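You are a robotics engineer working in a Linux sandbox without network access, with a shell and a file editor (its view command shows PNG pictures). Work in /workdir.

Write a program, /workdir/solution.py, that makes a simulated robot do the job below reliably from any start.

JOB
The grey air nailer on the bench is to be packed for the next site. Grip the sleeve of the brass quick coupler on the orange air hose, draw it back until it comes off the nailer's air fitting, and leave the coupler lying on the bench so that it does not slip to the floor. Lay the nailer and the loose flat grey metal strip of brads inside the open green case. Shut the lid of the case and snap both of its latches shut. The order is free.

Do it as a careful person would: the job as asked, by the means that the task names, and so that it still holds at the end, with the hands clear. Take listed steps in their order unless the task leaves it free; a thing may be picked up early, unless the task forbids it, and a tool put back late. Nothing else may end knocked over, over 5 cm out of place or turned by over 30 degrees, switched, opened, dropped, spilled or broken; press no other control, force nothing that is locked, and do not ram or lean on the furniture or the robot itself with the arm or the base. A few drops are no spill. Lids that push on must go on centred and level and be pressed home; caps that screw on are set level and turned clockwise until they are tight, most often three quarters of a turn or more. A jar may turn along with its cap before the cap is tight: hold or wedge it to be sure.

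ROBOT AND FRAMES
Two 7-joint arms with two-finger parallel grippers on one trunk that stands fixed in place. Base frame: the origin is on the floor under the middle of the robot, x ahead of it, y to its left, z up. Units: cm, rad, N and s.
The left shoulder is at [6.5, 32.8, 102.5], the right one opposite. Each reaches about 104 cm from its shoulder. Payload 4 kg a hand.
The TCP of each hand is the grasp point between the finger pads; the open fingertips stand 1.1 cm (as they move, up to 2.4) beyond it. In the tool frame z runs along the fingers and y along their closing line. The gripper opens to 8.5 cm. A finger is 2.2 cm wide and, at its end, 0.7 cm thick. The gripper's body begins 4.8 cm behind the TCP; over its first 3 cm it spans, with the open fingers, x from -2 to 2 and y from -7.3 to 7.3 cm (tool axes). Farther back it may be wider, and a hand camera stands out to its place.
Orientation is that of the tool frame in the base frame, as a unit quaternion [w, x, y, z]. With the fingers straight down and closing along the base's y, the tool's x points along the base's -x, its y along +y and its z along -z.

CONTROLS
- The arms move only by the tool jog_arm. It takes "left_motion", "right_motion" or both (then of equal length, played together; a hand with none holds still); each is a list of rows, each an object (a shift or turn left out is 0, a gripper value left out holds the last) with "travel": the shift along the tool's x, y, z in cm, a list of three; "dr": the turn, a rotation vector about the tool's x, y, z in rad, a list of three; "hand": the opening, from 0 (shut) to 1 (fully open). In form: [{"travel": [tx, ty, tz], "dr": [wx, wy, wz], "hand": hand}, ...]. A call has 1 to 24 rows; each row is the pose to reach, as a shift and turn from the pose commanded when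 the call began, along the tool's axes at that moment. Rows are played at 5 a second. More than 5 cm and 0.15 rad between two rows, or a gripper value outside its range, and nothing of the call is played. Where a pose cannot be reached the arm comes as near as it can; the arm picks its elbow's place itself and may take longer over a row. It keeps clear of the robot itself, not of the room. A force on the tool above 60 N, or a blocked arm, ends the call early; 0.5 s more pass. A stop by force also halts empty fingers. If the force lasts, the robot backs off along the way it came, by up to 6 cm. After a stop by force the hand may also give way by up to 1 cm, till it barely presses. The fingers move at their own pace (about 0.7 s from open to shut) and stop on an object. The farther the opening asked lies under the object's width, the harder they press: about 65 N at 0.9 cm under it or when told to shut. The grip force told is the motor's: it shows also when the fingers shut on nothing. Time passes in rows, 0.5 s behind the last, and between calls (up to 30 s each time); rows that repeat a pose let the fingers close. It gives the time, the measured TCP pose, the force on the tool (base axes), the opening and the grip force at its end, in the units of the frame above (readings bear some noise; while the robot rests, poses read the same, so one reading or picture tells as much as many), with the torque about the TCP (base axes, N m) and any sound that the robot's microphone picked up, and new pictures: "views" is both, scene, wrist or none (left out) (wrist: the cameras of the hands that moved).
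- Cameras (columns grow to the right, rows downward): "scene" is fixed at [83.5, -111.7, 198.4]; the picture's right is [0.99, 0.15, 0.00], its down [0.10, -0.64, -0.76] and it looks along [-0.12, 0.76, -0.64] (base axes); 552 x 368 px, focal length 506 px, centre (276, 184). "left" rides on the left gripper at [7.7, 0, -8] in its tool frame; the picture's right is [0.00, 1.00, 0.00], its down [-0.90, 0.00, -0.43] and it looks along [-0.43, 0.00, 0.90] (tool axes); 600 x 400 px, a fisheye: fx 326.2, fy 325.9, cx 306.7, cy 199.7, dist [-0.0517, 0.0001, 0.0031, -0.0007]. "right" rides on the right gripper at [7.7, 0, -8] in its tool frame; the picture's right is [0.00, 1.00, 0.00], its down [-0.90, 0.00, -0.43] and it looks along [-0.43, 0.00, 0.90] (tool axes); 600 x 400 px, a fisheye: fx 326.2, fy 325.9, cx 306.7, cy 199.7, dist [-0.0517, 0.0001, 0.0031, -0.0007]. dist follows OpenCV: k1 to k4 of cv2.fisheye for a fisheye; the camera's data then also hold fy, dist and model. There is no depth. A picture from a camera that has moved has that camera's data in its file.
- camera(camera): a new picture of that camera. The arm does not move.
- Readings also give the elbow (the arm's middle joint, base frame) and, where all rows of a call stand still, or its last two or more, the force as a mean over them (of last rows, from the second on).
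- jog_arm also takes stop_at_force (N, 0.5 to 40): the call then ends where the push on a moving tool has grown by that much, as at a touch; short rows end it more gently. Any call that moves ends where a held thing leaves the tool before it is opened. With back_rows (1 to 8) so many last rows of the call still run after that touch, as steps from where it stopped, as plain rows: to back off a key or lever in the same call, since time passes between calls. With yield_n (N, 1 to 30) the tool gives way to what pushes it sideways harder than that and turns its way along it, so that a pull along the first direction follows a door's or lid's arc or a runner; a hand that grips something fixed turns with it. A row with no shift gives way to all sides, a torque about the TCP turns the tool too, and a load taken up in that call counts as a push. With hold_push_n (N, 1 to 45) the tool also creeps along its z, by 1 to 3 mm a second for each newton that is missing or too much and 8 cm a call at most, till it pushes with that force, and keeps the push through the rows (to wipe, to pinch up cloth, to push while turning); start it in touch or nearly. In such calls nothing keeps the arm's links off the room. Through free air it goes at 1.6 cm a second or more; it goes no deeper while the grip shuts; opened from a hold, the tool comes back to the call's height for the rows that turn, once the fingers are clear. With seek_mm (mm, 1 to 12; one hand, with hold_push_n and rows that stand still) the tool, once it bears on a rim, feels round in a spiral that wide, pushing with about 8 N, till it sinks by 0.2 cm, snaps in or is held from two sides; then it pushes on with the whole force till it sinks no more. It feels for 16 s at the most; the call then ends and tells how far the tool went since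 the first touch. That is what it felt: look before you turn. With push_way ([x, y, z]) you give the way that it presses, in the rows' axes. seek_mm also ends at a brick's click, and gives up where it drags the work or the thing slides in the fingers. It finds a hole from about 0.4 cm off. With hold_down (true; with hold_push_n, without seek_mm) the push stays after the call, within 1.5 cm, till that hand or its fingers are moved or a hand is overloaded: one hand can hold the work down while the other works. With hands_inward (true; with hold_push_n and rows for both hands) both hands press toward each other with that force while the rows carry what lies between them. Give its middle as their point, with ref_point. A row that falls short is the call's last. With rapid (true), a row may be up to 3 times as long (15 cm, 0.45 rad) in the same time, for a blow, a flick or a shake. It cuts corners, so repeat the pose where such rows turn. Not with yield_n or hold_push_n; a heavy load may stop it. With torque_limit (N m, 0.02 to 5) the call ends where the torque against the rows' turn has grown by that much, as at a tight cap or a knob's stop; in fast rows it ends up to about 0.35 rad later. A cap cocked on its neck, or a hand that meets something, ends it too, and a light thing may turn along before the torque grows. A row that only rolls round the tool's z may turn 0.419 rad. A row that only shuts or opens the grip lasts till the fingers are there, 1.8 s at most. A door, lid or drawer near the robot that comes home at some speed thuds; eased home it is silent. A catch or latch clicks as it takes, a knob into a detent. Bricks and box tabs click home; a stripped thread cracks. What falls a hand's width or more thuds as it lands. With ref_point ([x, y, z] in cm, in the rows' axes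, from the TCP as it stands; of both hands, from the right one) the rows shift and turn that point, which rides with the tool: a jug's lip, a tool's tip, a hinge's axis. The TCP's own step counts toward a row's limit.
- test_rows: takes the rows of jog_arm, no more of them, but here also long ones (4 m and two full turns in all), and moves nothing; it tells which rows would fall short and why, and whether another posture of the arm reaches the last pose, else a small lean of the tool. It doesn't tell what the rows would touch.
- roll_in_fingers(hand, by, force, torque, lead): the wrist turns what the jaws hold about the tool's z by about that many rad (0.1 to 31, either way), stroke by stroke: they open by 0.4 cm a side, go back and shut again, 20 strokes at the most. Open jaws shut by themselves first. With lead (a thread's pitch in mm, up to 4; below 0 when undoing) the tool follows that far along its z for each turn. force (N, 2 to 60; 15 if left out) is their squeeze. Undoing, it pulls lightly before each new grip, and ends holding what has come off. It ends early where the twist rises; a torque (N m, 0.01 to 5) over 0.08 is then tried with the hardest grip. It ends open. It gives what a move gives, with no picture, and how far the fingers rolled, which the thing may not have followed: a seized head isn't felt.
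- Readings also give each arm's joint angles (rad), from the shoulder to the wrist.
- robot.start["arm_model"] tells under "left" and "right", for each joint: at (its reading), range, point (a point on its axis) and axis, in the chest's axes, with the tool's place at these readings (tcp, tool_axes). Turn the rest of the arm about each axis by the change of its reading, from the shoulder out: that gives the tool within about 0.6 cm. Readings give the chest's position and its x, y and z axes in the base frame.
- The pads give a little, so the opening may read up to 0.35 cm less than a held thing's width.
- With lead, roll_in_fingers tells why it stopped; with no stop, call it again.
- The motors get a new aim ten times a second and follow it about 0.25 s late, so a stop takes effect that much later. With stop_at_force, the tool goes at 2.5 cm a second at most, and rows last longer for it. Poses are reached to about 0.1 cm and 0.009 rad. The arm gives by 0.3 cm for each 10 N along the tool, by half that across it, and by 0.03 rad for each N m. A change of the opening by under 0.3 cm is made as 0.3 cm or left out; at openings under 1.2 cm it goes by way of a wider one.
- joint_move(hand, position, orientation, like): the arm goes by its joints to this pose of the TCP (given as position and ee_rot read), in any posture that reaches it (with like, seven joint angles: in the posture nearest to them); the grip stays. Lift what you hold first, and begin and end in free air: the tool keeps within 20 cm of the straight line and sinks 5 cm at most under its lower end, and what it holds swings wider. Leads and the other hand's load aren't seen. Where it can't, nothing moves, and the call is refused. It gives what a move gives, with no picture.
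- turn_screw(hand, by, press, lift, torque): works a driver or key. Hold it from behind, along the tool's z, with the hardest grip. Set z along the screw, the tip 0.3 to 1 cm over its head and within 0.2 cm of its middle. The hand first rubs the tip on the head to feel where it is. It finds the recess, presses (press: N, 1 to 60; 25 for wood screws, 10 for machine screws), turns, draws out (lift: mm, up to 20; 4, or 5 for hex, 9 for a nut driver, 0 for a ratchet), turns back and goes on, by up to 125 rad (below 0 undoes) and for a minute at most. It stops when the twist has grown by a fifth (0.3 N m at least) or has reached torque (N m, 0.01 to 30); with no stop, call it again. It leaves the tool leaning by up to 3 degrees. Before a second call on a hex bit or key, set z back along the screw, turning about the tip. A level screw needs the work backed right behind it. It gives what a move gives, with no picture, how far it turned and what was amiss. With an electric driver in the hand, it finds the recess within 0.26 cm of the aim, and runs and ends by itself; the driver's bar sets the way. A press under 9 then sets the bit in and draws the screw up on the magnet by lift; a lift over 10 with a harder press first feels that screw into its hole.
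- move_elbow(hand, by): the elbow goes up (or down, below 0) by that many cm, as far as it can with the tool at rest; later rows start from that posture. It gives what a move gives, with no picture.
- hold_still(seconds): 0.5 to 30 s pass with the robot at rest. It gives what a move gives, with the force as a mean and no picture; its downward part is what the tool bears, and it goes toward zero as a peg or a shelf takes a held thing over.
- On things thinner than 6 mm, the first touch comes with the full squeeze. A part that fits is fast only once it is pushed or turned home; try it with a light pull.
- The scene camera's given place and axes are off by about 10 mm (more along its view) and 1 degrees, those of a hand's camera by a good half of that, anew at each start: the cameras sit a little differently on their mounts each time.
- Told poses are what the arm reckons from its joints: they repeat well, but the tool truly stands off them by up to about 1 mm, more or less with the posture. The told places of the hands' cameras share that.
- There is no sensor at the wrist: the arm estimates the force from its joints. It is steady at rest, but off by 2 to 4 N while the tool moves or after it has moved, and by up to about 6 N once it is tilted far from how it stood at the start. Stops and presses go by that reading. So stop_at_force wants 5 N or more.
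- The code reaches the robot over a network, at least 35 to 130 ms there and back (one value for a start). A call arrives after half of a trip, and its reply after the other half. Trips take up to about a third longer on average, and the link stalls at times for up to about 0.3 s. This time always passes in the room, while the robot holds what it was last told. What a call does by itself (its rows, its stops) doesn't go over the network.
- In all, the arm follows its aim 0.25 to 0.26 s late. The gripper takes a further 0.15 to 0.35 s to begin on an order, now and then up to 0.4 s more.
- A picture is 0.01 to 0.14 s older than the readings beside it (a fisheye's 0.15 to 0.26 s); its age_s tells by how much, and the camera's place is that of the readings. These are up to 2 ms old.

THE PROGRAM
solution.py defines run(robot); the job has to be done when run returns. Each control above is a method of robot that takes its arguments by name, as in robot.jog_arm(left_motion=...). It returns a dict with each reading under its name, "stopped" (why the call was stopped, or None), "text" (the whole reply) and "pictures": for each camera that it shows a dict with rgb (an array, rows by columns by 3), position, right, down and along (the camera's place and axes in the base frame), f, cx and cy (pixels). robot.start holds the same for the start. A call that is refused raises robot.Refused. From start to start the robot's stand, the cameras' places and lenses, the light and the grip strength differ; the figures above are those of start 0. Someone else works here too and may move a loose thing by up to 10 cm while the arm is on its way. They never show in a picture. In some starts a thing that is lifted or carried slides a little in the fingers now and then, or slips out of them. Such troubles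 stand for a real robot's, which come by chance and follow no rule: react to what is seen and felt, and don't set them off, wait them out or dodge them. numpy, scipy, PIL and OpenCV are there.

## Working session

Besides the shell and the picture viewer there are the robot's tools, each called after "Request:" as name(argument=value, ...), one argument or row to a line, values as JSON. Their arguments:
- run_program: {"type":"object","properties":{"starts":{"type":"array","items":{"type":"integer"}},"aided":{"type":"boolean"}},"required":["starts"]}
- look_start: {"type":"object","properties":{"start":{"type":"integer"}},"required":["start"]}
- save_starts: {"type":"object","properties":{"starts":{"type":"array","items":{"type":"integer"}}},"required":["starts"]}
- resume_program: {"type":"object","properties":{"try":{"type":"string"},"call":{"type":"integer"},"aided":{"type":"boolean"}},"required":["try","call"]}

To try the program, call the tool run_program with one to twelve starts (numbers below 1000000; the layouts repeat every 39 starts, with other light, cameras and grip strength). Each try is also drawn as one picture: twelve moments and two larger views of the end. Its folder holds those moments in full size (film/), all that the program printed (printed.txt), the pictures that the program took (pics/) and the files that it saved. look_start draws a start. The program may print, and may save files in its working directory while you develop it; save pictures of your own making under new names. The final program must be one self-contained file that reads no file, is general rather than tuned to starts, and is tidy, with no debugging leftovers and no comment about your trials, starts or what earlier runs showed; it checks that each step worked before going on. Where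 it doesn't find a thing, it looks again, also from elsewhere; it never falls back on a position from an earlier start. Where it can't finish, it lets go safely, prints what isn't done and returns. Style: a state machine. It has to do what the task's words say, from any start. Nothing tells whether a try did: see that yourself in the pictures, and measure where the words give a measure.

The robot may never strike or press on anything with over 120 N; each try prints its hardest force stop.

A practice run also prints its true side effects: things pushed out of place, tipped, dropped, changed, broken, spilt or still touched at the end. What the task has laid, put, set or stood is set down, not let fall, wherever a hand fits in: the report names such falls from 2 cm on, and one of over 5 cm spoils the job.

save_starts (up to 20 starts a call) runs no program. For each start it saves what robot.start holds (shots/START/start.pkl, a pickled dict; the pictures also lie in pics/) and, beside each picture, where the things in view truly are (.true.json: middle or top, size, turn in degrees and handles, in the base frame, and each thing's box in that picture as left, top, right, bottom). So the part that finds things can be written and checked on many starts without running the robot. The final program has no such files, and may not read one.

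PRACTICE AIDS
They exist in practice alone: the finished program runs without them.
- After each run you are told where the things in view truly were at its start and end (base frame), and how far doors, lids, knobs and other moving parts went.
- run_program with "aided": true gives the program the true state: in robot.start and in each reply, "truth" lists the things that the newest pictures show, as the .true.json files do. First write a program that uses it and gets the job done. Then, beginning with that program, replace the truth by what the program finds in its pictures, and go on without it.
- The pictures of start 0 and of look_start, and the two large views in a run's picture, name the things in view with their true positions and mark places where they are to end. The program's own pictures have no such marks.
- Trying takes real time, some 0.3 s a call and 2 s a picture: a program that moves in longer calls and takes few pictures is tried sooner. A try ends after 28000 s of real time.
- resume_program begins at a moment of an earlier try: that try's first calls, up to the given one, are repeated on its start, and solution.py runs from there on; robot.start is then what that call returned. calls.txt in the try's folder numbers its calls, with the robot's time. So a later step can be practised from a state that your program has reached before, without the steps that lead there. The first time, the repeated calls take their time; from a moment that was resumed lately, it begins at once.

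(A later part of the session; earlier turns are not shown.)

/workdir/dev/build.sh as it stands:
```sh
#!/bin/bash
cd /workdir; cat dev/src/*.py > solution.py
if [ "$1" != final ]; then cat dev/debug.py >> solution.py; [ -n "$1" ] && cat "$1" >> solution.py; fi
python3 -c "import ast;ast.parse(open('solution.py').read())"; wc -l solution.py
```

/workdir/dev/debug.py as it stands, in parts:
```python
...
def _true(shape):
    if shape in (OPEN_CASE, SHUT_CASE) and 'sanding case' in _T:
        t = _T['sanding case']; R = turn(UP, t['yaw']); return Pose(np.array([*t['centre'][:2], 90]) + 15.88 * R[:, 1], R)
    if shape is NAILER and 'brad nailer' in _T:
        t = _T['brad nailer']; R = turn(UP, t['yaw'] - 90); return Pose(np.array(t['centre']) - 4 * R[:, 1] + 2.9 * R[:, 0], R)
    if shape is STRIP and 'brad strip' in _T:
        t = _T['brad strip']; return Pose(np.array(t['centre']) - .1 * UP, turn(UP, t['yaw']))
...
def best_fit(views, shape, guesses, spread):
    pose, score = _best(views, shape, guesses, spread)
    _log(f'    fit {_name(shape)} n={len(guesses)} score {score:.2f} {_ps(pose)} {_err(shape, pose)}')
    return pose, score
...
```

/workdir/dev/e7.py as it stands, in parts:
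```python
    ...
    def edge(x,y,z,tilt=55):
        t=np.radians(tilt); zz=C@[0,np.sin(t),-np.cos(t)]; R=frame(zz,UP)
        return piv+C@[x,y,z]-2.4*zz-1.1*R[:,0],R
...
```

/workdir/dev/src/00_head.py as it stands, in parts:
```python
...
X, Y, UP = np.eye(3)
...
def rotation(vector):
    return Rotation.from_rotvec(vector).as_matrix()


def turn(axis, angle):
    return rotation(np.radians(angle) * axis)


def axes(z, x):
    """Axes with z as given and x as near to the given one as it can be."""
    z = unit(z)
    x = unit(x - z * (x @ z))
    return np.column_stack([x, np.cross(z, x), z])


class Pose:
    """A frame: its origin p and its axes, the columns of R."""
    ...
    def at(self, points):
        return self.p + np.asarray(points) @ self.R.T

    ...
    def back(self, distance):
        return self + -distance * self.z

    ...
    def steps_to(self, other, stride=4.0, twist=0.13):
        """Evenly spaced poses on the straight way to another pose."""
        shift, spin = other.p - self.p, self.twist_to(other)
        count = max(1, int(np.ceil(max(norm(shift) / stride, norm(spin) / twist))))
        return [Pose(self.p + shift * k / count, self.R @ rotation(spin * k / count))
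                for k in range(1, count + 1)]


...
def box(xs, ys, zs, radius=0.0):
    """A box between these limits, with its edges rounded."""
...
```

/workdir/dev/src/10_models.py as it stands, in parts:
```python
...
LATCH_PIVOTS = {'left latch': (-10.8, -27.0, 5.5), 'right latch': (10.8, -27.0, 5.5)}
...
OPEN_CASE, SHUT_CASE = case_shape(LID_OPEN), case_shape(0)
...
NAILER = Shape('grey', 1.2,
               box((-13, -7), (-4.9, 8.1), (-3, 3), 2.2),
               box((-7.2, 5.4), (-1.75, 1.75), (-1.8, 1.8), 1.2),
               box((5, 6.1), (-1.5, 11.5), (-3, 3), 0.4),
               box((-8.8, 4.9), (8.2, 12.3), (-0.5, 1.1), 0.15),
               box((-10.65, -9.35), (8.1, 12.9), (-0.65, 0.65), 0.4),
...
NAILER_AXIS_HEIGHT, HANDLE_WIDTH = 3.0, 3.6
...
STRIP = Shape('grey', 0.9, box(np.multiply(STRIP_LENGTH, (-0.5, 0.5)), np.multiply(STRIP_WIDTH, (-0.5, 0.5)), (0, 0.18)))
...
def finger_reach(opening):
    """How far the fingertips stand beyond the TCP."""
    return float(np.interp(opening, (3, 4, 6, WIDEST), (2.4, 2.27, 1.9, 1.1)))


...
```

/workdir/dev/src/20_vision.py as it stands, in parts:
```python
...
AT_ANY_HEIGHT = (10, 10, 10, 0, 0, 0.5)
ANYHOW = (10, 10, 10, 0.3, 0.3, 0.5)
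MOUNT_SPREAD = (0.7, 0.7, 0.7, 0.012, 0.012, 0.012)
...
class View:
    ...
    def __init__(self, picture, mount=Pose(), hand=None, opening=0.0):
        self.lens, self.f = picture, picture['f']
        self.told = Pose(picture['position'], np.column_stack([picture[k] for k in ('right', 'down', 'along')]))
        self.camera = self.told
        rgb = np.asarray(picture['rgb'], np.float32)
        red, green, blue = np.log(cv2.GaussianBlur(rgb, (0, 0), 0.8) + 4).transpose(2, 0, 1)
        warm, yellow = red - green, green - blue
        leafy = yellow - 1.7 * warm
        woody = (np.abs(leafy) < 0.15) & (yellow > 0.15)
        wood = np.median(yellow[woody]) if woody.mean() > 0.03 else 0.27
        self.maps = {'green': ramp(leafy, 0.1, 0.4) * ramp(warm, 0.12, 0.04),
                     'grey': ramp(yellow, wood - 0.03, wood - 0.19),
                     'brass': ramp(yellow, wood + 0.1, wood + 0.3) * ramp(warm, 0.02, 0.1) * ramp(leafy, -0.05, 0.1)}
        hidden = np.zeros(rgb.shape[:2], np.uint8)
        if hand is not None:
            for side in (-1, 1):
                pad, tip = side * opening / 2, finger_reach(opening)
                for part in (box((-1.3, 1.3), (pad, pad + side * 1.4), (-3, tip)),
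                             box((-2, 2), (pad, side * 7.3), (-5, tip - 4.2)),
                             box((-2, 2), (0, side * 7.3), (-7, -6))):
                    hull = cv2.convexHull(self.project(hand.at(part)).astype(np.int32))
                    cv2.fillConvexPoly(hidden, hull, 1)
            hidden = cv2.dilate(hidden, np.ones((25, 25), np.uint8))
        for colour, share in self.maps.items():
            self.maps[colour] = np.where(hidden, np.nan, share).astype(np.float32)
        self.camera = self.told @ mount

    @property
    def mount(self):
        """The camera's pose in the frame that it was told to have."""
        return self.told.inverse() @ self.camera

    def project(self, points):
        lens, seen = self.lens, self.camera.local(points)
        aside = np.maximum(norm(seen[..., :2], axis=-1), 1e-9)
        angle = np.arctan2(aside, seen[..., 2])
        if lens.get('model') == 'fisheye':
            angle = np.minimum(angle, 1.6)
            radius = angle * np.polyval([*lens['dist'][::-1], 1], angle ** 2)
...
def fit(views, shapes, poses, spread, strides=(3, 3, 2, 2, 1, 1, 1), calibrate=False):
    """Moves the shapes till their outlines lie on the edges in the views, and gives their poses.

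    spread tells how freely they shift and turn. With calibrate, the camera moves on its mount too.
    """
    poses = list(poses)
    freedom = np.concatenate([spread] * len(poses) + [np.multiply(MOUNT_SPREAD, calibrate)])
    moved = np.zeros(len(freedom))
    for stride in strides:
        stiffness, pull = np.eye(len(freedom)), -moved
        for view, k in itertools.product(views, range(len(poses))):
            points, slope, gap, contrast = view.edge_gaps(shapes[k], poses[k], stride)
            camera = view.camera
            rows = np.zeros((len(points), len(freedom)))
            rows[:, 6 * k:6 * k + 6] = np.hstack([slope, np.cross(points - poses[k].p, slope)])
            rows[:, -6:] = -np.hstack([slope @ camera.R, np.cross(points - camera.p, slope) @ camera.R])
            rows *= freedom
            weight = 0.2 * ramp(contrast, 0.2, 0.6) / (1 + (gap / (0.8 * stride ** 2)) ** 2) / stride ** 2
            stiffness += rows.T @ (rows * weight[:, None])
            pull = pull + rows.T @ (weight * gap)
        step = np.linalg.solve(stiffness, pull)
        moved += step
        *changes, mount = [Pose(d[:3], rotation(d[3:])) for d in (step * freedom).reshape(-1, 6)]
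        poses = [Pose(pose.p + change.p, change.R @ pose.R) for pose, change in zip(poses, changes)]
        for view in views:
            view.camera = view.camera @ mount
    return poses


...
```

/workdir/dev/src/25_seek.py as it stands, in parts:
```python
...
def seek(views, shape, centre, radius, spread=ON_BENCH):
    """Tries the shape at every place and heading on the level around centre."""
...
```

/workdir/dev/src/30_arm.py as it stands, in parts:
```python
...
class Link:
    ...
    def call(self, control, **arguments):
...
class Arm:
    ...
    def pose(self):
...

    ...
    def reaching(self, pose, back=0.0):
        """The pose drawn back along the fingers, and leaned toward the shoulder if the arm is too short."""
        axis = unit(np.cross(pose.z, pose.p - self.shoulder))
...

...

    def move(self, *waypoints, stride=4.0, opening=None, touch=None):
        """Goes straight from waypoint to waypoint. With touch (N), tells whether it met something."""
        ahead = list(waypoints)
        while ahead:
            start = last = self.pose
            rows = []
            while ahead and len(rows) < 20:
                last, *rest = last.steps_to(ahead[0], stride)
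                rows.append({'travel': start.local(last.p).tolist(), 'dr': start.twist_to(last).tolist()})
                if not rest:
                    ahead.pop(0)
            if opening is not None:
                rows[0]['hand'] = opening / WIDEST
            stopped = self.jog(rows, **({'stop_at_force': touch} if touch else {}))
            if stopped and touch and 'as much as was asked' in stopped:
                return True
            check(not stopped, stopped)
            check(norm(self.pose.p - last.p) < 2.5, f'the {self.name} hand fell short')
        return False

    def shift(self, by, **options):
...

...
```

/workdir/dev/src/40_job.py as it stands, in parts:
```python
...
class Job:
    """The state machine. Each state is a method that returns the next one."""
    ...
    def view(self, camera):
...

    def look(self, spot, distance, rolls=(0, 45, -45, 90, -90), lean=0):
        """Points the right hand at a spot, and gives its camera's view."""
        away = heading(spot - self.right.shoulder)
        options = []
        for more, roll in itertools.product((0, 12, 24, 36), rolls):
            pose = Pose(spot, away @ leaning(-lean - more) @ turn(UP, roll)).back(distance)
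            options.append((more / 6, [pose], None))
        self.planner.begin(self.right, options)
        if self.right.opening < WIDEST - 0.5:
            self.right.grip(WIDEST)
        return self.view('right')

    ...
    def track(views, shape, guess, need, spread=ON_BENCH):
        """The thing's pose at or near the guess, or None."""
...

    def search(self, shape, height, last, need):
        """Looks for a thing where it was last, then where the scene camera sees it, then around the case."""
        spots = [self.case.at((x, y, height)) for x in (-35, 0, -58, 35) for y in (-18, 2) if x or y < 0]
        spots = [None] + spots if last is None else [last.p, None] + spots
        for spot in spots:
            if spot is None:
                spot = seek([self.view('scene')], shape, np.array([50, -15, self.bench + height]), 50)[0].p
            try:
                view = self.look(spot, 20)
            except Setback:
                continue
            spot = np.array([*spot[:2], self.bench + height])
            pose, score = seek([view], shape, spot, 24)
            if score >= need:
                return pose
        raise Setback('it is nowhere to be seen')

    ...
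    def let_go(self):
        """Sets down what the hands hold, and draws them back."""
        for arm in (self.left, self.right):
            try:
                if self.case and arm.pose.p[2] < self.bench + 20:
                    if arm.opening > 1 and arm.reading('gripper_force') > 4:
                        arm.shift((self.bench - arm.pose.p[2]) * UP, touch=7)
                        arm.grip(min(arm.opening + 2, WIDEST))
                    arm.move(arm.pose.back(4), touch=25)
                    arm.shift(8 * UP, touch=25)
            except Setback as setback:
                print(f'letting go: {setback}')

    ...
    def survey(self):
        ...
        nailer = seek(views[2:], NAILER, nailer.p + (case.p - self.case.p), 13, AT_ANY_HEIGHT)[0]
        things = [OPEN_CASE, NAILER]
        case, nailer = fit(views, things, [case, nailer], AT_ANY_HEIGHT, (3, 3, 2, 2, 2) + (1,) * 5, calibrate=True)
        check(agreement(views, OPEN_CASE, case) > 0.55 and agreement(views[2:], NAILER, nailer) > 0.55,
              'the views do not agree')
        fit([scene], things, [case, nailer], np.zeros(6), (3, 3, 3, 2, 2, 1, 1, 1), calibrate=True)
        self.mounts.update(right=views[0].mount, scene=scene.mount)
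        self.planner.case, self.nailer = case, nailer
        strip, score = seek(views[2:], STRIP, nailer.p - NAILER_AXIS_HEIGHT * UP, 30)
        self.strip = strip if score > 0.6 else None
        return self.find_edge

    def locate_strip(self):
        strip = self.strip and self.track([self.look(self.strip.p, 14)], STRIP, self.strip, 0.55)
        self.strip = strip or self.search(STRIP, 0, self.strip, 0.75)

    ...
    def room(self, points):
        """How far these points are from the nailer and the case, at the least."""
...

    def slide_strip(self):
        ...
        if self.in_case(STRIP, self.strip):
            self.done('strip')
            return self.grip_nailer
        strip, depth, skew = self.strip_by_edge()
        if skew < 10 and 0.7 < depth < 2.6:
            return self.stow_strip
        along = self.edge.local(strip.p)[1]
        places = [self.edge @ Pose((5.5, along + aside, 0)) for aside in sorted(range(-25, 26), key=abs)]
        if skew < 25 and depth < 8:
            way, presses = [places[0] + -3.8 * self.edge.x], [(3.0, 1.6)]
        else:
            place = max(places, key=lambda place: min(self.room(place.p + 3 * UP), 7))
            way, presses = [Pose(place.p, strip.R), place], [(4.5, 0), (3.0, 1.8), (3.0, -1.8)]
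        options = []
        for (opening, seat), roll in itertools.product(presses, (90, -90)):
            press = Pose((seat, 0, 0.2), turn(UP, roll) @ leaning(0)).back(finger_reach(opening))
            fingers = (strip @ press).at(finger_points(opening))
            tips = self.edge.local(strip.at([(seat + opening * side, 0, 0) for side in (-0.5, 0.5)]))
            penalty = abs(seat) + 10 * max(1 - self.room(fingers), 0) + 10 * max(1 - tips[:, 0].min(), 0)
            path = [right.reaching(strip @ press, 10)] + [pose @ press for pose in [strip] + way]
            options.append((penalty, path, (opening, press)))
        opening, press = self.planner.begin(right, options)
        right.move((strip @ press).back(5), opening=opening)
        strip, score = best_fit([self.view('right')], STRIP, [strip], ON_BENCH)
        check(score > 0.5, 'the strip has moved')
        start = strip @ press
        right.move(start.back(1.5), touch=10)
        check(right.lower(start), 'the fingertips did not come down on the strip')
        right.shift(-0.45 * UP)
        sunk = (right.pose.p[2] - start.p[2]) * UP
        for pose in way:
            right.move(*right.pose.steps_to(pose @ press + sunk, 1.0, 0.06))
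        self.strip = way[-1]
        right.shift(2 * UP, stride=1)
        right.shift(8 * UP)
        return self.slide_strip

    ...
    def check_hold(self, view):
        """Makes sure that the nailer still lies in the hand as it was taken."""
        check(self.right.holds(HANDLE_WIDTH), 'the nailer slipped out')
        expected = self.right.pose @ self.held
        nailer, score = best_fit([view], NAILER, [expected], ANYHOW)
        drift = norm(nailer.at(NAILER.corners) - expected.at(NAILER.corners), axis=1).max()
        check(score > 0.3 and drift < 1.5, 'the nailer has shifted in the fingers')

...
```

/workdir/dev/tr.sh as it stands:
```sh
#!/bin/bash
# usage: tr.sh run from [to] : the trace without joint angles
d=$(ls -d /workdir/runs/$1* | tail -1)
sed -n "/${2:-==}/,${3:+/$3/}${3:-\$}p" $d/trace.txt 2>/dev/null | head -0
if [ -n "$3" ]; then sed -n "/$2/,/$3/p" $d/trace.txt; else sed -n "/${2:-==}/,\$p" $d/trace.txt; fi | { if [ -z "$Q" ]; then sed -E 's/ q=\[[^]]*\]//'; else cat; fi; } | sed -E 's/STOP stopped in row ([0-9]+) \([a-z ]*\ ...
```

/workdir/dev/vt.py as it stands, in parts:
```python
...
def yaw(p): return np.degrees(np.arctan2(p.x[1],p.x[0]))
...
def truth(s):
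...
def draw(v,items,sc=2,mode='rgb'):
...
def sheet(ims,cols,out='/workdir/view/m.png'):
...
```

View /workdir/view/m.png

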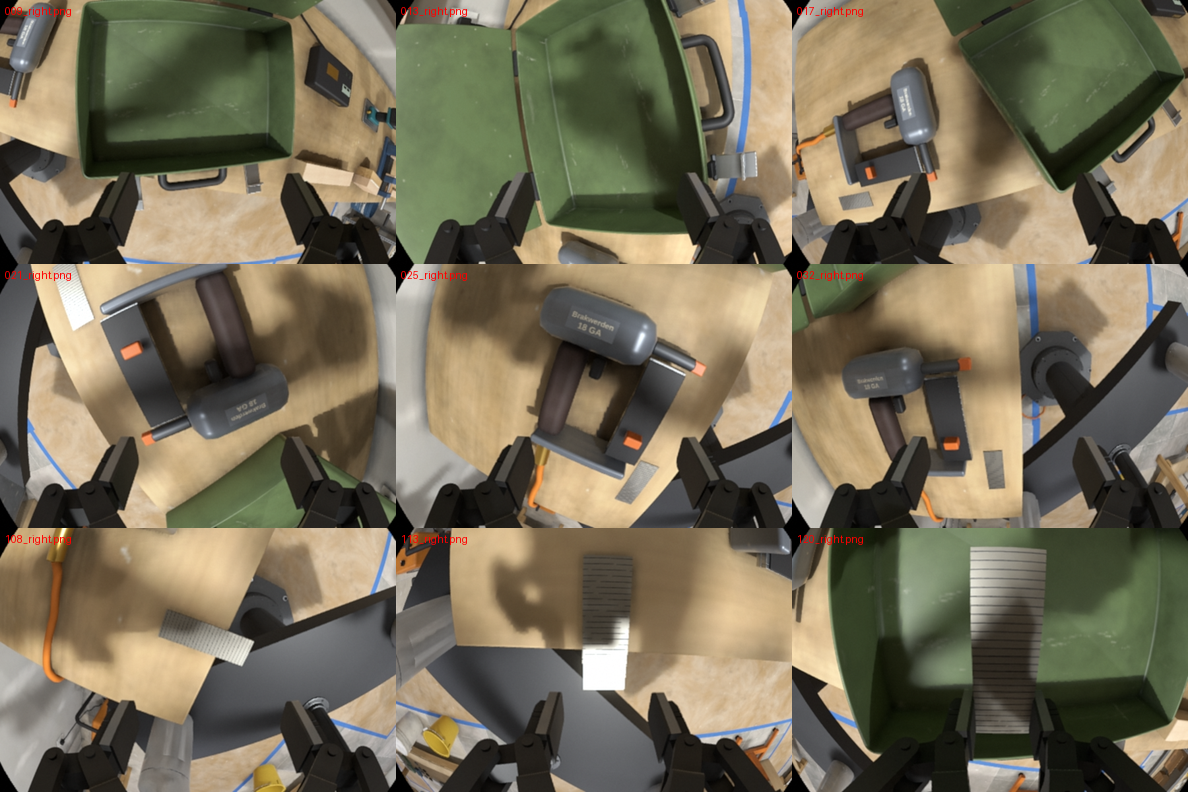

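```bash
cd /workdir && python3 - <<'E'
p='dev/src/20_vision.py'; s=open(p).read()
a=s.index("        hidden = np.zeros(rgb.shape[:2], np.uint8)"); b=s.index("    @property\n    def mount")
s=s[:a]+'''        if hand is not None:
            for side in (-1, 1):
                pad, tip = side * opening / 2, finger_reach(opening)
                for part in (box((-1.3, 1.3), (pad, pad + side * 1.4), (-3, tip)),
                             box((-2, 2), (pad, side * 7.3), (-5, tip - 4.2)),
                             box((-2, 2), (0, side * 7.3), (-7, -6))):
                    self.cover(hand.at(part), 12)
        self.camera = self.told @ mount

    def cover(self, corners, margin):
        """Leaves out of the maps what a convex body hides, and so many pixels around it."""
        hull = cv2.convexHull(self.project(corners).astype(np.int32))
        hidden = np.zeros(self.maps['grey'].shape, np.uint8)
        cv2.fillConvexPoly(hidden, hull, 1)
        cv2.polylines(hidden, [hull], True, 1, 2 * margin)
        for share in self.maps.values():
            share[hidden > 0] = np.nan

    def without(self, shape, pose):
        for solid in shape.solids:
            self.cover(pose.at(solid.beads), 3)
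        return self

'''+s[b:]
s=s.replace("        self.maps = {'green'","        self.maps = {'green'")
open(p,'w').write(s)
p='dev/src/40_job.py'; s=open(p).read()
s=s.replace("strip, score = seek(views[2:], STRIP, nailer.p - NAILER_AXIS_HEIGHT * UP, 30)","views = [view.without(NAILER, nailer) for view in views[2:]]\n        strip, score = seek(views, STRIP, nailer.p - NAILER_AXIS_HEIGHT * UP, 32)")
s=s.replace('''        strip = self.strip and self.track([self.look(self.strip.p, 14)], STRIP, self.strip, 0.55)
''','''        strip = self.strip and self.track([self.look(self.strip.p, 14).without(NAILER, self.nailer)],
                                          STRIP, self.strip, 0.55)
''')
s=s.replace('''            spot = np.array([*spot[:2], self.bench + height])
''','''            if self.nailer and shape is not NAILER:
                view.without(NAILER, self.nailer)
            spot = np.array([*spot[:2], self.bench + height])
''')
open(p,'w').write(s)
E
dev/build.sh; cat > /tmp/t.py <<'E'
exec(open('/workdir/dev/vt.py').read())
C,N,S=truth(0); m=Pose((-0.46,-0.01,0.17),rotation(np.radians([.74,-.12,-.59])))
vs=[view(f'/workdir/runs/016_start0/pics/{k}_right.png',m).without(NAILER,N+-0.2*UP) for k in ('017','021','025')]
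print(vs[0].maps['grey'].dtype)
t=time.time(); p,s=seek(vs,STRIP,N.p-3.2*UP,32); print(p.p,yaw(p),s,time.time()-t)
sheet([draw(v,[(STRIP,p)],1,'grey') for v in vs],3)
E
python3 /tmp/t.py
```

```text
1183 solution.py
float32
[32.73 15.52 89.8 ] 135.00168373572842 1.0 3.4216487407684326
```

Request:
run_program(
  starts=[0],
  aided=true,
)

```text
start 0: the program crashed; ended at 355 s after 214 calls; force stops 0; side effects: none; picture: runs/017_start0/film.png
truly, at the start (base frame, cm): air hose coupler middle [44.6, 25.4, 93.0], turned -135.0 degrees; brad nailer middle [50.5, 13.9, 93.0], turned -135.0 degrees; sanding case middle [77.3, -14.4, 94.2], turned -27.0 degrees; brad strip middle [32.5, 15.6, 90.1], turned 135.0 degrees; sanding case lid middle [85.8, 2.4, 111.7], turned to 100.0 degrees (shut 0.0, open 100.0); sanding case latch middle [61.3, -21.9, 95.7], turned to 70.0 degrees (shut 0.0, open 70.0); sanding case latch middle [80.6, -31.7, 95.7], turned to 70.0 degrees (shut 0.0, open 70.0); nailer magazine cover middle [44.9, 10.5, 93.8], slid to 0.0 (shut 0.0, open 12.5); nailer trigger middle [52.7, 12.7, 93.0], slid to -0.0 (shut 0.0, open 0.7); driver bit middle [71.6, 34.6, 121.5], turned 43.0 degrees; driver bit middle [74.5, 30.6, 121.5], turned 42.0 degrees; nailer safety nose middle [48.8, 2.1, 93.0], slid to -0.0 (shut 0.0, open 0.7); driver bit middle [79.0, 26.2, 121.5], turned 21.0 degrees
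truly, at the end (base frame, cm): air hose coupler middle [41.7, 28.1, 91.4], turned -135.0 degrees; brad nailer middle [73.1, -9.7, 93.4], turned -27.0 degrees; sanding case middle [77.3, -14.4, 94.2], turned -27.0 degrees; brad strip middle [72.9, -11.2, 90.5], turned 63.0 degrees; sanding case lid middle [85.8, 2.4, 111.7], turned to 100.0 degrees (shut 0.0, open 100.0); sanding case latch middle [61.3, -21.9, 95.7], turned to 70.0 degrees (shut 0.0, open 70.0); sanding case latch middle [80.6, -31.7, 95.7], turned to 70.0 degrees (shut 0.0, open 70.0); nailer magazine cover middle [78.0, -14.0, 94.2], slid to 0.0 (shut 0.0, open 12.5); nailer trigger middle [73.5, -7.3, 93.4], slid to -0.0 (shut 0.0, open 0.7); nailer safety nose middle [84.8, -7.8, 93.4], slid to -0.0 (shut 0.0, open 0.7); carpenter pencil middle [99.2, 4.8, 121.6], turned -39.0 degrees; carpenter pencil middle [102.1, 7.7, 121.6], turned -45.0 degrees; driver bit middle [79.0, 26.2, 121.5], turned 21.0 degrees; carpenter pencil middle [90.4, 21.9, 121.6], turned -43.0 degrees
truly, parts that move: sanding case lid turns from 0 (shut) to 100 (open) degrees: 100 at the start, 100 to 100 on the way, 100 at the end; sanding case latch turns from 0 (shut) to 70 (open) degrees: 70 at the start, 70 to 70 on the way, 70 at the end; sanding case latch turns from 0 (shut) to 70 (open) degrees: 70 at the start, 70 to 70 on the way, 70 at the end; nailer magazine cover slides from 0 (shut) to 125 (open) mm: 0 at the start, 0 to 0 on the way, 0 at the end; nailer trigger slides from 0 (shut) to 7 (open) mm: -0 at the start, -0 to -0 on the way, -0 at the end; nailer safety nose slides from 0 (shut) to 7 (open) mm: -0 at the start, -0 to -0 on the way, -0 at the end
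stow_nailer: the nailer has shifted in the fingers
letting go: the right hand fell short
Traceback (most recent call last):
  File "solution.py", line 1109, in run
    Job(robot).run()
    ~~~~~~~~~~~~~~^^
  File "solution.py", line 648, in run
    state = state()
  File "solution.py", line 1173, in g
    try: r = f(self)
             ~^^^^^^
  File "solution.py", line 1048, in shut_lid
    entry, arc = self.planner.begin(right, options, moves_lid=True)
                 ~~~~~~~~~~~~~~~~~~^^^^^^^^^^^^^^^^^^^^^^^^^^^^^^^^
  File "solution.py", line 1166, in _begin2
    try: return _begin(self, arm, options, **kw)
                ~~~~~~^^^^^^^^^^^^^^^^^^^^^^^^^^
  File "solution.py", line 582, in begin
    for posture in self.route(arm, choice[0]):
                   ~~~~~~~~~~^^^^^^^^^^^^^^^^
  File "solution.py", line 564, in route
    need = np.minimum(self.clearance(arm, [start, goal], self.lid_open).min(0) - 0.7, 5)
                      ~~~~~~~~~~~~~~^^^^^^^^^^^^^^^^^^^^^^^^^^^^^^^^^^^
  File "solution.py", line 533, in clearance
    blocks = [self.CASE_BLOCK, self.UNSEEN_BACK] + [self.LID_BLOCK] * lid_open
                                                   ~~~~~~~~~~~~~~~~~^~~~~~~~~~
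TypeError: can't multiply sequence by non-int of type 'numpy.bool'
```

```bash
cd /workdir && dev/tr.sh 017 "== slide_strip" "== stow_strip" | grep -v "joi \|plan " | grep "==\|truth\|fit\|F=\[[-0-9., ]*, [4-9]\|F=\[[-0-9., ]*, 1[0-9]"; dev/tr.sh 017 "== stow_strip"
```

```text
== slide_strip after call 35 clock 75.5 cpu 9
    fit STRIP n=1 score 1.00 [32.58 15.53 89.78] yaw 135.0 tilt 0.0 err [ 0.08 -0.07 -0.22] 0.0
    fit STRIP n=1 score 1.00 [32.57 15.55 89.78] yaw 134.8 tilt 0.0 err [ 0.07 -0.05 -0.22] -0.2
      truth brad strip [32.6, 15.6, 90.1] 135.0 0
  [46] jog 1 t=90.6 r p=[32.62, 15.59, 92.38] F=[-2.7, -1.0, 6.9] w=4.53 g=0.2 
  [47] jog 3 t=91.9 r p=[31.7, 17.23, 92.4] F=[0.3, 0.0, 7.7] w=4.53 g=1.7 
      truth brad strip [31.7, 17.2, 90.1] 135.0 0
  [48] jog 20 t=96.5 r p=[31.5, 17.48, 92.37] F=[0.6, 1.1, 4.8] w=4.53 g=0.1 
      truth brad strip [31.3, 17.4, 90.1] 115.0 0
  [49] jog 7 t=98.5 r p=[31.65, 17.25, 92.36] F=[-1.6, 0.3, 4.1] w=4.53 g=0.7 
      truth brad strip [31.2, 17.4, 90.1] 110.0 0
      truth brad strip [31.1, 17.3, 90.1] 110.0 0
== slide_strip after call 51 clock 101.4 cpu 9
    fit STRIP n=1 score 0.07 [30.31 15.62 89.82] yaw 64.1 tilt 0.0 err [-0.79 -1.68 -0.18] -45.9
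    fit STRIP n=8 score 1.00 [31.09 17.31 89.82] yaw 109.7 tilt 0.0 err [-0.01  0.01 -0.18] -0.3
    fit STRIP n=1 score 1.00 [31.1  17.3  89.82] yaw 109.7 tilt 0.0 err [ 0.   -0.   -0.18] -0.3
  [62] jog 1 t=117.2 r p=[31.1, 17.28, 92.37] F=[-1.7, 0.3, 7.0] w=4.53 g=0.4 
  [63] jog 1 t=118.1 r p=[31.28, 17.57, 92.39] F=[-2.5, -0.5, 7.2] w=4.53 g=1.3 
      truth brad strip [31.2, 17.5, 90.1] 109.0 0
  [64] jog 19 t=122.5 r p=[31.56, 17.54, 92.33] F=[0.7, -0.3, 4.9] w=4.53 g=0.8 
      truth brad strip [30.8, 17.9, 90.1] 98.0 0
      truth brad strip [30.6, 17.8, 90.1] 97.0 0
== slide_strip after call 66 clock 124.6 cpu 10
    fit STRIP n=1 score 0.98 [30.67 17.73 89.82] yaw 97.7 tilt 0.0 err [ 0.07 -0.07 -0.18] 0.7
    fit STRIP n=1 score 0.96 [30.62 17.74 89.82] yaw 97.7 tilt 0.0 err [ 0.02 -0.06 -0.18] 0.7
  [77] jog 1 t=139.2 r p=[30.66, 17.78, 92.38] F=[-1.3, -0.7, 5.8] w=4.56 g=1.5 
  [78] jog 1 t=140.0 r p=[30.8, 17.94, 92.39] F=[-2.3, -1.3, 5.5] w=4.53 g=0.9 
      truth brad strip [30.8, 18.0, 90.1] 97.0 0
  [79] jog 16 t=143.8 r p=[31.14, 18.02, 92.36] F=[-1.9, 1.7, 6.2] w=4.53 g=1.0 
      truth brad strip [30.3, 18.5, 90.1] 81.0 0
== slide_strip after call 81 clock 145.9 cpu 10
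    fit STRIP n=1 score 1.00 [30.35 18.46 89.82] yaw 80.8 tilt 0.0 err [ 0.05 -0.04 -0.18] -0.2
    fit STRIP n=1 score 1.00 [30.34 18.49 89.82] yaw 81.1 tilt 0.0 err [ 0.04 -0.01 -0.18] 0.1
  [92] jog 1 t=159.2 r p=[30.38, 18.5, 92.4] F=[-2.7, 0.5, 5.5] w=4.53 g=1.1 
  [93] jog 1 t=160.0 r p=[30.39, 18.51, 92.4] F=[-2.6, 0.1, 5.7] w=4.53 g=1.3 
  [94] jog 11 t=162.9 r p=[30.54, 18.43, 92.38] F=[0.5, 0.6, 5.4] w=4.53 g=1.0 
      truth brad strip [29.8, 18.9, 90.1] 72.0 0
      truth brad strip [29.7, 18.9, 90.1] 72.0 0
== slide_strip after call 96 clock 164.9 cpu 11
    fit STRIP n=1 score 1.00 [29.74 18.9  89.82] yaw 71.5 tilt 0.0 err [ 0.04  0.   -0.18] -0.5
    fit STRIP n=1 score 1.00 [29.65 18.94 89.82] yaw 71.9 tilt 0.0 err [-0.05  0.04 -0.18] -0.1
  [107] jog 1 t=178.3 r p=[29.66, 18.97, 92.39] F=[-1.5, 0.6, 7.4] w=4.53 g=0.7 
  [108] jog 1 t=179.2 r p=[29.79, 19.07, 92.37] F=[-2.3, 0.7, 8.0] w=4.56 g=1.7 
      truth brad strip [29.8, 19.0, 90.1] 71.0 0
  [109] jog 8 t=181.4 r p=[29.96, 19.09, 92.37] F=[-0.7, 1.4, 5.6] w=4.53 g=0.8 
      truth brad strip [29.9, 19.1, 90.1] 62.0 0
      truth brad strip [29.8, 19.1, 90.1] 62.0 0
== slide_strip after call 111 clock 183.5 cpu 11
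    fit STRIP n=1 score 1.00 [29.83 19.06 89.82] yaw 61.9 tilt 0.0 err [ 0.03 -0.04 -0.18] -0.1
    fit STRIP n=1 score 0.98 [29.78 19.06 89.82] yaw 62.2 tilt 0.0 err [-0.02 -0.04 -0.18] 0.2
  [122] jog 1 t=197.0 r p=[30.52, 20.5, 92.56] F=[-1.7, -0.5, 4.6] w=2.94 g=0.3 
  [123] jog 5 t=198.6 r p=[28.39, 17.73, 92.57] F=[0.0, 3.7, 4.3] w=2.94 g=0.3 
      truth brad strip [27.4, 16.6, 90.1] 46.0 0
      truth brad strip [27.2, 16.4, 90.1] 46.0 0
== slide_strip after call 125 clock 201.4 cpu 12
    fit STRIP n=1 score 0.70 [27.18 16.36 89.82] yaw 46.5 tilt 0.0 err [-0.02 -0.04 -0.18] 0.5
    fit STRIP n=8 score 0.70 [27.18 16.36 89.82] yaw 46.6 tilt 0.0 err [-0.02 -0.04 -0.18] 0.6
== stow_strip after call 129 clock 207.1 cpu 12
== stow_strip after call 129 clock 207.1 cpu 12
  [130] joi 0 t=211.9 r p=[24.88, 13.85, 101.3] F=[-0.2, 1.0, -1.4] w=8.49 g=0.1 
    plan right [inf, 6.7, 8.4]
  [131] jog 2 t=212.9 r p=[24.78, 13.9, 96.36] F=[-1.4, 2.1, 0.0] w=5.21 g=0.0 
    fit STRIP n=1 score 0.74 [27.23 16.3  89.82] yaw 46.5 tilt 0.0 err [ 0.03 -0.1  -0.18] 0.5
  [134] jog 2 t=216.8 r p=[24.82, 13.92, 91.26] F=[-1.1, 0.9, -0.5] w=5.21 g=0.0 
  [135] jog 2 t=218.8 r p=[24.81, 13.91, 91.31] F=[-2.3, 1.4, -0.4] w=3.16 g=18.3 
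  [136] jog 11 t=221.6 r p=[27.72, 16.69, 102.88] F=[-1.3, 1.6, -1.1] w=3.16 g=18.2 
      truth brad strip [30.1, 19.2, 101.7] 47.0 0
  [137] jog 18 t=225.8 r p=[71.25, -14.4, 103.1] F=[-0.6, 1.6, -0.8] w=3.16 g=18.5 
      truth brad strip [72.9, -11.2, 102.2] 64.0 6
      truth brad strip [72.9, -11.3, 102.1] 63.0 6
      truth brad strip [72.9, -11.3, 102.0] 63.0 6
    fit OPEN_CASE n=1 score 0.75 [84.79 -0.01 89.82] yaw -27.1 tilt 0.0 err [ 0.28  0.24 -0.18] -0.1
  [142] jog 4 t=229.8 r p=[71.26, -14.35, 95.67] F=[-1.7, 0.7, 0.0] w=3.16 g=18.0 
      truth brad strip [72.8, -11.2, 94.5] 63.0 1
  [143] jog 1 t=232.3 r p=[71.33, -14.28, 92.75] F=[-0.8, 1.2, 0.3] w=3.16 g=18.3 TOUCH 1
      truth brad strip [72.9, -11.2, 91.6] 63.0 0
  [144] jog 2 t=233.8 r p=[71.34, -14.27, 92.74] F=[-0.1, 1.5, -0.6] w=4.15 g=0.0 
      truth brad strip [72.9, -11.2, 90.5] 63.0 0
  [145] jog 3 t=235.0 r p=[71.32, -14.37, 104.68] F=[-2.9, 1.7, 0.0] w=4.15 g=0.1 
    fit STRIP n=1 score 0.78 [ 72.95 -11.27  90.22] yaw 62.5 tilt 0.0 err [ 0.05 -0.07 -0.18] -0.5
== grip_nailer after call 147 clock 236.1 cpu 12
  [148] joi 0 t=240.9 r p=[63.94, -4.36, 117.83] F=[-1.7, 1.5, -1.2] w=4.15 g=0.0 
  [149] joi 0 t=245.2 r p=[51.9, 16.06, 105.56] F=[-1.0, 2.6, -1.0] w=4.15 g=0.1 
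    plan right [178.9, inf, 7.4, inf]
  [150] jog 2 t=246.6 r p=[51.91, 16.05, 105.57] F=[-0.9, 2.4, -0.9] w=6.17 g=0.0 
    fit NAILER n=1 score 0.86 [51.21 18.8  92.78] yaw 135.4 tilt 0.0 err [-0.07  0.02 -0.22] 0.4
  [153] jog 3 t=251.9 r p=[52.8, 16.88, 97.19] F=[-1.6, 1.5, -0.1] w=6.17 g=0.0 
  [154] jog 2 t=254.4 r p=[52.92, 17.16, 92.65] F=[-0.5, 1.4, 2.5] w=6.17 g=0.0 
    fit NAILER n=1 score 0.59 [51.23 18.76 92.78] yaw 135.4 tilt 0.0 err [-0.05 -0.02 -0.22] 0.4
  [157] jog 2 t=257.5 r p=[52.89, 17.17, 92.7] F=[-3.1, -0.9, 1.0] w=3.56 g=64.3 
      truth air hose coupler [44.6, 25.5, 93.0] -135.0 90
== uncouple after call 157 clock 257.5 cpu 13
  [158] joi 0 t=262.4 l p=[18.74, 33.25, 116.57] F=[-0.6, 0.5, 0.8] w=8.53 g=0.0 
      truth air hose coupler [44.5, 25.4, 93.0] -135.0 90
      truth brad nailer [50.5, 13.8, 93.0] -135.0 90
  [159] joi 0 t=268.5 l p=[41.84, 28.05, 105.23] F=[-1.3, -0.7, 0.2] w=8.53 g=0.1 
    plan left [8.0, 6.4]
  [160] jog 2 t=270.0 l p=[43.12, 26.73, 98.5] F=[-0.8, -0.1, -0.3] w=5.05 g=0.1 
  [161] jog 2 t=272.6 l p=[44.09, 25.81, 93.62] F=[-1.2, -1.0, 0.9] w=5.05 g=0.0 
  [162] jog 2 t=274.3 l p=[44.11, 25.83, 93.65] F=[-2.5, -1.0, 3.1] w=2.17 g=64.4 
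  [163] jog 7 t=276.3 l p=[42.65, 27.22, 93.7] F=[14.8, -19.7, -1.4] w=2.17 g=64.7 
      truth air hose coupler [43.1, 26.8, 93.1] -134.0 90
      truth brad nailer [49.1, 15.3, 93.0] -134.0 90
  [164] jog 2 t=277.4 l p=[41.24, 28.63, 93.64] F=[-0.8, -1.2, -0.9] w=2.17 g=64.0 
      >> ['heard: pop']
      truth air hose coupler [41.7, 28.2, 93.0] -134.0 89
      truth brad nailer [50.7, 13.7, 93.0] -135.0 90
  [165] jog 1 t=278.2 l p=[41.27, 28.64, 93.63] F=[-0.7, -1.1, -1.0] w=2.17 g=64.8 
      truth air hose coupler [41.7, 28.2, 93.0] -134.0 90
      truth brad nailer [50.5, 13.9, 93.0] -135.0 90
  [166] jog 1 t=279.6 l p=[41.21, 28.67, 92.62] F=[-0.6, -2.2, -0.1] w=2.17 g=64.7 TOUCH 1
      truth air hose coupler [41.7, 28.2, 92.0] -134.0 89
  [167] jog 2 t=281.3 l p=[41.21, 28.68, 92.63] F=[-0.7, -1.9, -0.7] w=4.5 g=0.1 
      truth air hose coupler [41.7, 28.1, 91.4] -135.0 82
  [168] jog 3 t=282.5 l p=[38.97, 30.84, 104.22] F=[-2.3, -0.4, -1.8] w=4.5 g=0.0 
    fit SLEEVE n=1 score 0.69 [42.09 28.55 91.75] yaw 132.8 tilt 0.1 
  [171] joi 0 t=286.2 l p=[29.7, 33.72, 119.54] F=[0.6, -0.4, -0.8] w=4.5 g=0.1 
  [172] joi 0 t=288.9 l p=[26.45, 48.87, 126.46] F=[0.1, -1.2, -1.9] w=4.5 g=0.0 
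    plan left [12.8, 12.6, 13.0]
== stow_nailer after call 172 clock 288.9 cpu 13
  [173] jog 2 t=290.2 r p=[53.04, 17.15, 95.34] F=[-1.0, 1.0, -9.9] w=3.56 g=64.7 
      truth brad nailer [50.6, 13.9, 95.8] -135.0 90
      truth brad nailer [50.6, 13.9, 95.7] -135.0 90
    fit NAILER n=1 score 0.72 [51.18 18.75 95.74] yaw 137.6 tilt 3.7 err [-0.2  -0.03  0.04] 2.6
!! SETBACK stow_nailer the nailer has shifted in the fingers
== let_go after call 175 clock 291.3 cpu 13
  [176] jog 2 t=293.7 r p=[52.93, 17.13, 92.6] F=[-0.2, 0.5, -9.1] w=3.56 g=64.5 TOUCH 2
      truth brad nailer [50.5, 13.8, 93.1] -135.0 90
  [177] jog 2 t=295.2 r p=[52.88, 17.12, 92.65] F=[-2.4, 1.3, -1.0] w=5.61 g=0.2 
      truth brad nailer [50.5, 13.8, 93.0] -135.0 90
  [178] jog 2 t=297.4 r p=[52.79, 16.94, 96.72] F=[-1.0, 0.9, -1.5] w=5.61 g=0.1 
  [179] jog 2 t=300.4 r p=[52.75, 16.87, 101.39] F=[-1.7, 0.4, -1.0] w=5.61 g=0.1 
      >> ['right hand out of reach, approached as far as the arm can: row 2 (row 2: joint 4 at its end (1 is at the shoulder); short by 3.2 cm and 0.0 rad)']
== grip_nailer after call 179 clock 300.4 cpu 13
  [180] joi 0 t=303.6 r p=[47.17, 10.84, 119.73] F=[-1.4, 0.9, 0.8] w=5.61 g=0.0 
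    plan right [inf, inf, inf, inf, inf, inf, inf, inf, inf, inf, 2.4, 2.1, 2.4, 1.9, 2.6]
  [181] jog 2 t=305.0 r p=[47.18, 10.87, 119.64] F=[-1.5, 1.1, -0.2] w=8.49 g=0.0 
    fit NAILER n=8 score 0.87 [51.33 18.86 92.82] yaw 135.6 tilt 0.0 err [ 0.05  0.18 -0.18] 0.6
  [184] joi 0 t=309.2 r p=[51.99, 16.05, 105.6] F=[-1.7, 2.5, 0.5] w=8.49 g=0.1 
    plan right [178.5, inf, 7.2, inf]
  [185] jog 2 t=310.7 r p=[51.98, 16.06, 105.65] F=[-0.1, 2.2, 0.8] w=6.2 g=0.0 
    fit NAILER n=1 score 0.84 [51.25 18.8  92.82] yaw 135.7 tilt 0.0 err [-0.03  0.12 -0.18] 0.7
  [188] jog 3 t=316.0 r p=[52.74, 16.89, 97.2] F=[-0.4, 1.6, 0.2] w=6.2 g=0.0 
  [189] jog 2 t=318.5 r p=[53.03, 17.11, 92.66] F=[-0.5, 0.7, 0.9] w=6.2 g=0.1 
    fit NAILER n=1 score 0.55 [51.24 18.75 92.82] yaw 135.5 tilt 0.0 err [-0.04  0.07 -0.18] 0.5
  [192] jog 2 t=321.9 r p=[53.01, 17.06, 92.66] F=[-2.3, -0.1, -0.3] w=3.6 g=62.8 
      truth brad nailer [50.6, 13.9, 93.0] -135.0 90
== stow_nailer after call 192 clock 321.9 cpu 14
  [193] jog 2 t=323.3 r p=[53.09, 17.27, 95.38] F=[-1.5, 1.5, -9.7] w=3.56 g=63.0 
      truth brad nailer [50.6, 14.0, 95.5] -135.0 90
      truth brad nailer [50.7, 14.0, 95.4] -134.0 90
    fit NAILER n=1 score 0.71 [51.25 18.9  95.42] yaw 137.9 tilt 4.1 err [-0.14  0.01  0.02] 1.9
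  [196] jog 20 t=330.0 r p=[45.0, 6.09, 99.8] F=[-0.2, 1.1, -11.4] w=3.56 g=62.7 
      truth brad nailer [48.8, 4.7, 100.2] -28.0 90
  [197] jog 2 t=331.1 r p=[45.46, 3.59, 104.26] F=[-1.9, 1.9, -12.6] w=3.56 g=62.5 
      truth brad nailer [49.2, 2.2, 104.6] -28.0 90
    fit NAILER n=1 score 0.67 [ 44.37   1.49 104.56] yaw -117.9 tilt 2.2 err [ 0.06 -0.02 -0.04] 0.1
    fit OPEN_CASE n=1 score 0.69 [84.85 -0.04 89.82] yaw -27.2 tilt 0.0 err [ 0.34  0.21 -0.18] -0.2
  [202] jog 10 t=337.1 r p=[69.24, -8.44, 104.16] F=[-1.3, 0.7, -11.9] w=3.56 g=62.7 
      truth brad nailer [73.0, -9.8, 104.8] -28.0 95
  [203] jog 2 t=340.5 r p=[69.2, -8.48, 97.02] F=[-2.1, 0.7, -11.1] w=3.56 g=62.8 
      truth brad nailer [73.0, -9.8, 97.4] -27.0 91
  [204] jog 2 t=343.3 r p=[69.11, -8.43, 93.06] F=[-0.6, 1.4, -7.4] w=3.56 g=62.6 TOUCH 2
      truth brad nailer [72.9, -9.8, 93.4] -28.0 90
  [205] jog 2 t=345.5 r p=[69.17, -8.36, 92.89] F=[-0.1, 1.0, 0.7] w=4.99 g=0.0 
      truth brad nailer [73.1, -9.7, 93.4] -27.0 90
  [206] jog 5 t=347.4 r p=[67.61, -9.02, 106.93] F=[-1.2, 0.9, 0.4] w=4.99 g=0.1 
    fit NAILER n=1 score 0.55 [ 68.09 -10.64  93.22] yaw -117.2 tilt 0.0 err [-0.13 -0.18 -0.18] -0.2
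    fit NAILER n=8 score 0.56 [ 68.09 -10.67  93.22] yaw -117.2 tilt 0.0 err [-0.13 -0.2  -0.18] -0.2
== shut_lid after call 208 clock 348.5 cpu 15
  [209] joi 0 t=351.0 r p=[68.26, -14.92, 118.44] F=[-2.4, 2.3, -0.1] w=4.99 g=0.1 
    plan right [2.1, 2.2, 2.0]
  [210] jog 2 t=352.6 r p=[68.27, -14.9, 118.43] F=[-2.4, 2.4, 0.0] w=8.53 g=0.1 
    fit OPEN_CASE n=1 score 0.87 [84.72 -0.1  89.82] yaw -27.0 tilt 0.0 err [ 0.21  0.15 -0.18] -0.0
    fit SHUT_CASE n=1 score 0.46 [85.17  0.2  89.82] yaw -27.1 tilt 0.0 err [ 0.66  0.45 -0.18] -0.1
    fit OPEN_CASE n=1 score 0.87 [84.72 -0.1  89.82] yaw -27.0 tilt 0.0 err [ 0.21  0.15 -0.18] -0.0
    plan right [inf, inf, 7.8, 3.9]
```

```bash
cd /workdir && python3 - <<'E'
p='dev/src/20_vision.py'; s=open(p).read()
s=s.replace("ANYHOW = (10, 10, 10, 0.3, 0.3, 0.5)","BETWEEN_FINGERS = (2, 0, 2, 0, 0.3, 0)")
s=s.replace("spread tells how freely they shift and turn. With calibrate","spread tells how freely they shift and turn on their own axes. With calibrate")
s=s.replace('''            camera = view.camera
            rows = np.zeros((len(points), len(freedom)))
            rows[:, 6 * k:6 * k + 6] = np.hstack([slope, np.cross(points - poses[k].p, slope)])
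            rows[:, -6:] = -np.hstack([slope @ camera.R, np.cross(points - camera.p, slope) @ camera.R])
''','''            own, camera = (np.hstack([slope @ frame.R, np.cross(points - frame.p, slope) @ frame.R])
                           for frame in (poses[k], view.camera))
            rows = np.zeros((len(points), len(freedom)))
            rows[:, 6 * k:6 * k + 6], rows[:, -6:] = own, -camera
''')
s=s.replace("poses = [Pose(pose.p + change.p, change.R @ pose.R) for pose, change in zip(poses, changes)]","poses = [pose @ change for pose, change in zip(poses, changes)]")
open(p,'w').write(s)
p='dev/src/30_arm.py'; s=open(p).read()
s=s.replace("blocks = [self.CASE_BLOCK, self.UNSEEN_BACK] + [self.LID_BLOCK] * lid_open","blocks = [self.CASE_BLOCK, self.UNSEEN_BACK] + ([self.LID_BLOCK] if lid_open else [])")
open(p,'w').write(s)
p='dev/src/40_job.py'; s=open(p).read()
s=s.replace("best_fit([view], NAILER, [expected], ANYHOW)","best_fit([view], NAILER, [expected], BETWEEN_FINGERS)")
s=s.replace('''                    arm.move(arm.pose.back(4), touch=25)
                    arm.shift(8 * UP, touch=25)''','''                    arm.move(arm.reaching(arm.pose, 4), touch=25)
                    arm.move(arm.reaching(arm.pose + 8 * UP), touch=25)''')
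a=s.index("        if skew < 25 and depth < 8:"); b=s.index("        options = []\n        for (opening, seat), roll")
s=s[:a]+'''        if skew < 25 and depth < 8:
            way, presses = [places[0] + -3.8 * self.edge.x], [(3.0, 1.6)]
        else:
            place = max(places, key=lambda place: min(self.room(place.p + 3 * UP), 8))
            # The strip follows a turn of the fingers only while it slides, so it goes round in small circles.
            way = [pose + 1.2 * turn(UP, 40 * k) @ X
                   for k, pose in enumerate(Pose(place.p, strip.R).steps_to(place, twist=0.08))]
            way, presses = [Pose(place.p, strip.R), *way, place], [(7.0, 0), (4.0, 1.8), (4.0, -1.8)]
'''+s[b:]
s=s.replace('''        for pose in way:
            right.move(*right.pose.steps_to(pose @ press + sunk, 1.0, 0.06))
''','''        right.move(*(pose @ press + sunk for pose in way), stride=1, twist=0.09)
''')
open(p,'w').write(s)
p='dev/src/30_arm.py'; s=open(p).read()
s=s.replace("def move(self, *waypoints, stride=4.0, opening=None, touch=None):","def move(self, *waypoints, stride=4.0, twist=0.13, opening=None, touch=None):").replace("last.steps_to(ahead[0], stride)","last.steps_to(ahead[0], stride, twist)")
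open(p,'w').write(s)
E
cat >> dev/debug.py <<'E'
import pickle as _pickle
def _resume(robot, state, to_do, **kw):
    """aided only: picks the job up from a resumed moment"""
    J = Job(robot)
    J.link.call('hold_still', seconds=0.5); J.link.call('camera', camera='scene')
    J.planner.case = _true(OPEN_CASE) + -0.2 * UP
    J.nailer = _true(NAILER) and _true(NAILER) + -0.2 * UP
    J.strip = _true(STRIP) and _true(STRIP) + -0.2 * UP
    for k, m in kw.pop('mounts', {}).items(): J.mounts[k] = Pose(m[:3], rotation(np.radians(m[3:])))
    J.planner.lid_open = kw.pop('lid_open', True)
    J.to_do = to_do
    for k, v in kw.items(): setattr(J, k, v)
    J.survey = getattr(J, state)
    J.run()
E
grep mount runs/017_start0/trace.txt; cat > dev/x2.py <<'E'

def run(robot):
    _resume(robot,'shut_lid',['lid',*LATCH_PIVOTS],mounts=dict(right=[-0.46,-0.01,0.17,0.74,-0.12,-0.59],scene=[-0.91,-0.59,0.17,0.61,-0.48,-0.51]))
E
dev/build.sh dev/x2.py; ls runs/017_start0/pics | grep png | tail -12 | tr '\n' ' '
```

```text
    mount right [-0.45  0.01  0.14] [ 0.74 -0.13 -0.59]
    mount scene [-0.9  -0.6   0.16] [ 0.61 -0.48 -0.54]
1202 solution.py
187_right.png 203_left.png 208_right.png 217_right.png 221_right.png 226_right.png 230_right.png 234_right.png 236_scene.png 243_right.png 248_right.png 250_scene.png 
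```

Request:
resume_program(
  try="017_start0",
  call=208,
  aided=true,
)

```text
start 0: the program ran to its end; ended at 558 s after 126 calls; force stops 0; side effects: none; picture: runs/018_start0/film.png
truly, at the start (base frame, cm): air hose coupler middle [44.6, 25.4, 93.0], turned -135.0 degrees; brad nailer middle [50.5, 13.9, 93.0], turned -135.0 degrees; sanding case middle [77.3, -14.4, 94.2], turned -27.0 degrees; brad strip middle [32.5, 15.6, 90.1], turned 135.0 degrees; sanding case lid middle [85.8, 2.4, 111.7], turned to 100.0 degrees (shut 0.0, open 100.0); sanding case latch middle [61.3, -21.9, 95.7], turned to 70.0 degrees (shut 0.0, open 70.0); sanding case latch middle [80.6, -31.7, 95.7], turned to 70.0 degrees (shut 0.0, open 70.0); nailer magazine cover middle [44.9, 10.5, 93.8], slid to 0.0 (shut 0.0, open 12.5); nailer trigger middle [52.7, 12.7, 93.0], slid to -0.0 (shut 0.0, open 0.7); driver bit middle [71.6, 34.6, 121.5], turned 43.0 degrees; driver bit middle [74.5, 30.6, 121.5], turned 42.0 degrees; nailer safety nose middle [48.8, 2.1, 93.0], slid to -0.0 (shut 0.0, open 0.7); driver bit middle [79.0, 26.2, 121.5], turned 21.0 degrees
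truly, at the end (base frame, cm): air hose coupler middle [41.7, 28.1, 91.4], turned -135.0 degrees; brad nailer middle [73.1, -9.7, 93.4], turned -27.0 degrees; sanding case middle [77.3, -14.4, 94.2], turned -27.0 degrees; brad strip middle [72.9, -11.2, 90.5], turned 63.0 degrees; sanding case lid middle [78.4, -12.1, 99.2], turned to -0.0 degrees (shut 0.0, open 100.0); sanding case latch middle [62.3, -20.1, 98.3], turned to 0.0 degrees (shut 0.0, open 70.0); sanding case latch middle [81.5, -29.9, 98.3], turned to 0.0 degrees (shut 0.0, open 70.0)
truly, parts that move: sanding case lid turns from 0 (shut) to 100 (open) degrees: 100 at the start, -0 to 100 on the way, -0 at the end; sanding case latch turns from 0 (shut) to 70 (open) degrees: 70 at the start, -0 to 70 on the way, 0 at the end; sanding case latch turns from 0 (shut) to 70 (open) degrees: 70 at the start, -0 to 70 on the way, 0 at the end; nailer magazine cover slides from 0 (shut) to 125 (open) mm: 0 at the start, 0 to 0 on the way, 0 at the end; nailer trigger slides from 0 (shut) to 7 (open) mm: -0 at the start, -0 to -0 on the way, -0 at the end; nailer safety nose slides from 0 (shut) to 7 (open) mm: -0 at the start, -0 to -0 on the way, -0 at the end; sanding case latch turns from 0 (shut) to 70 (open) degrees: 0 at the start, 0 to 0 on the way, 0 at the end
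shut_lid: the fingers met the lid
shut_lid: the fingers met the lid
shut_lid: the fingers met the lid
shut_lid: the fingers met the lid
shut_lid: the fingers met the lid
shut_lid: the fingers met the lid
the nailer is packed
```

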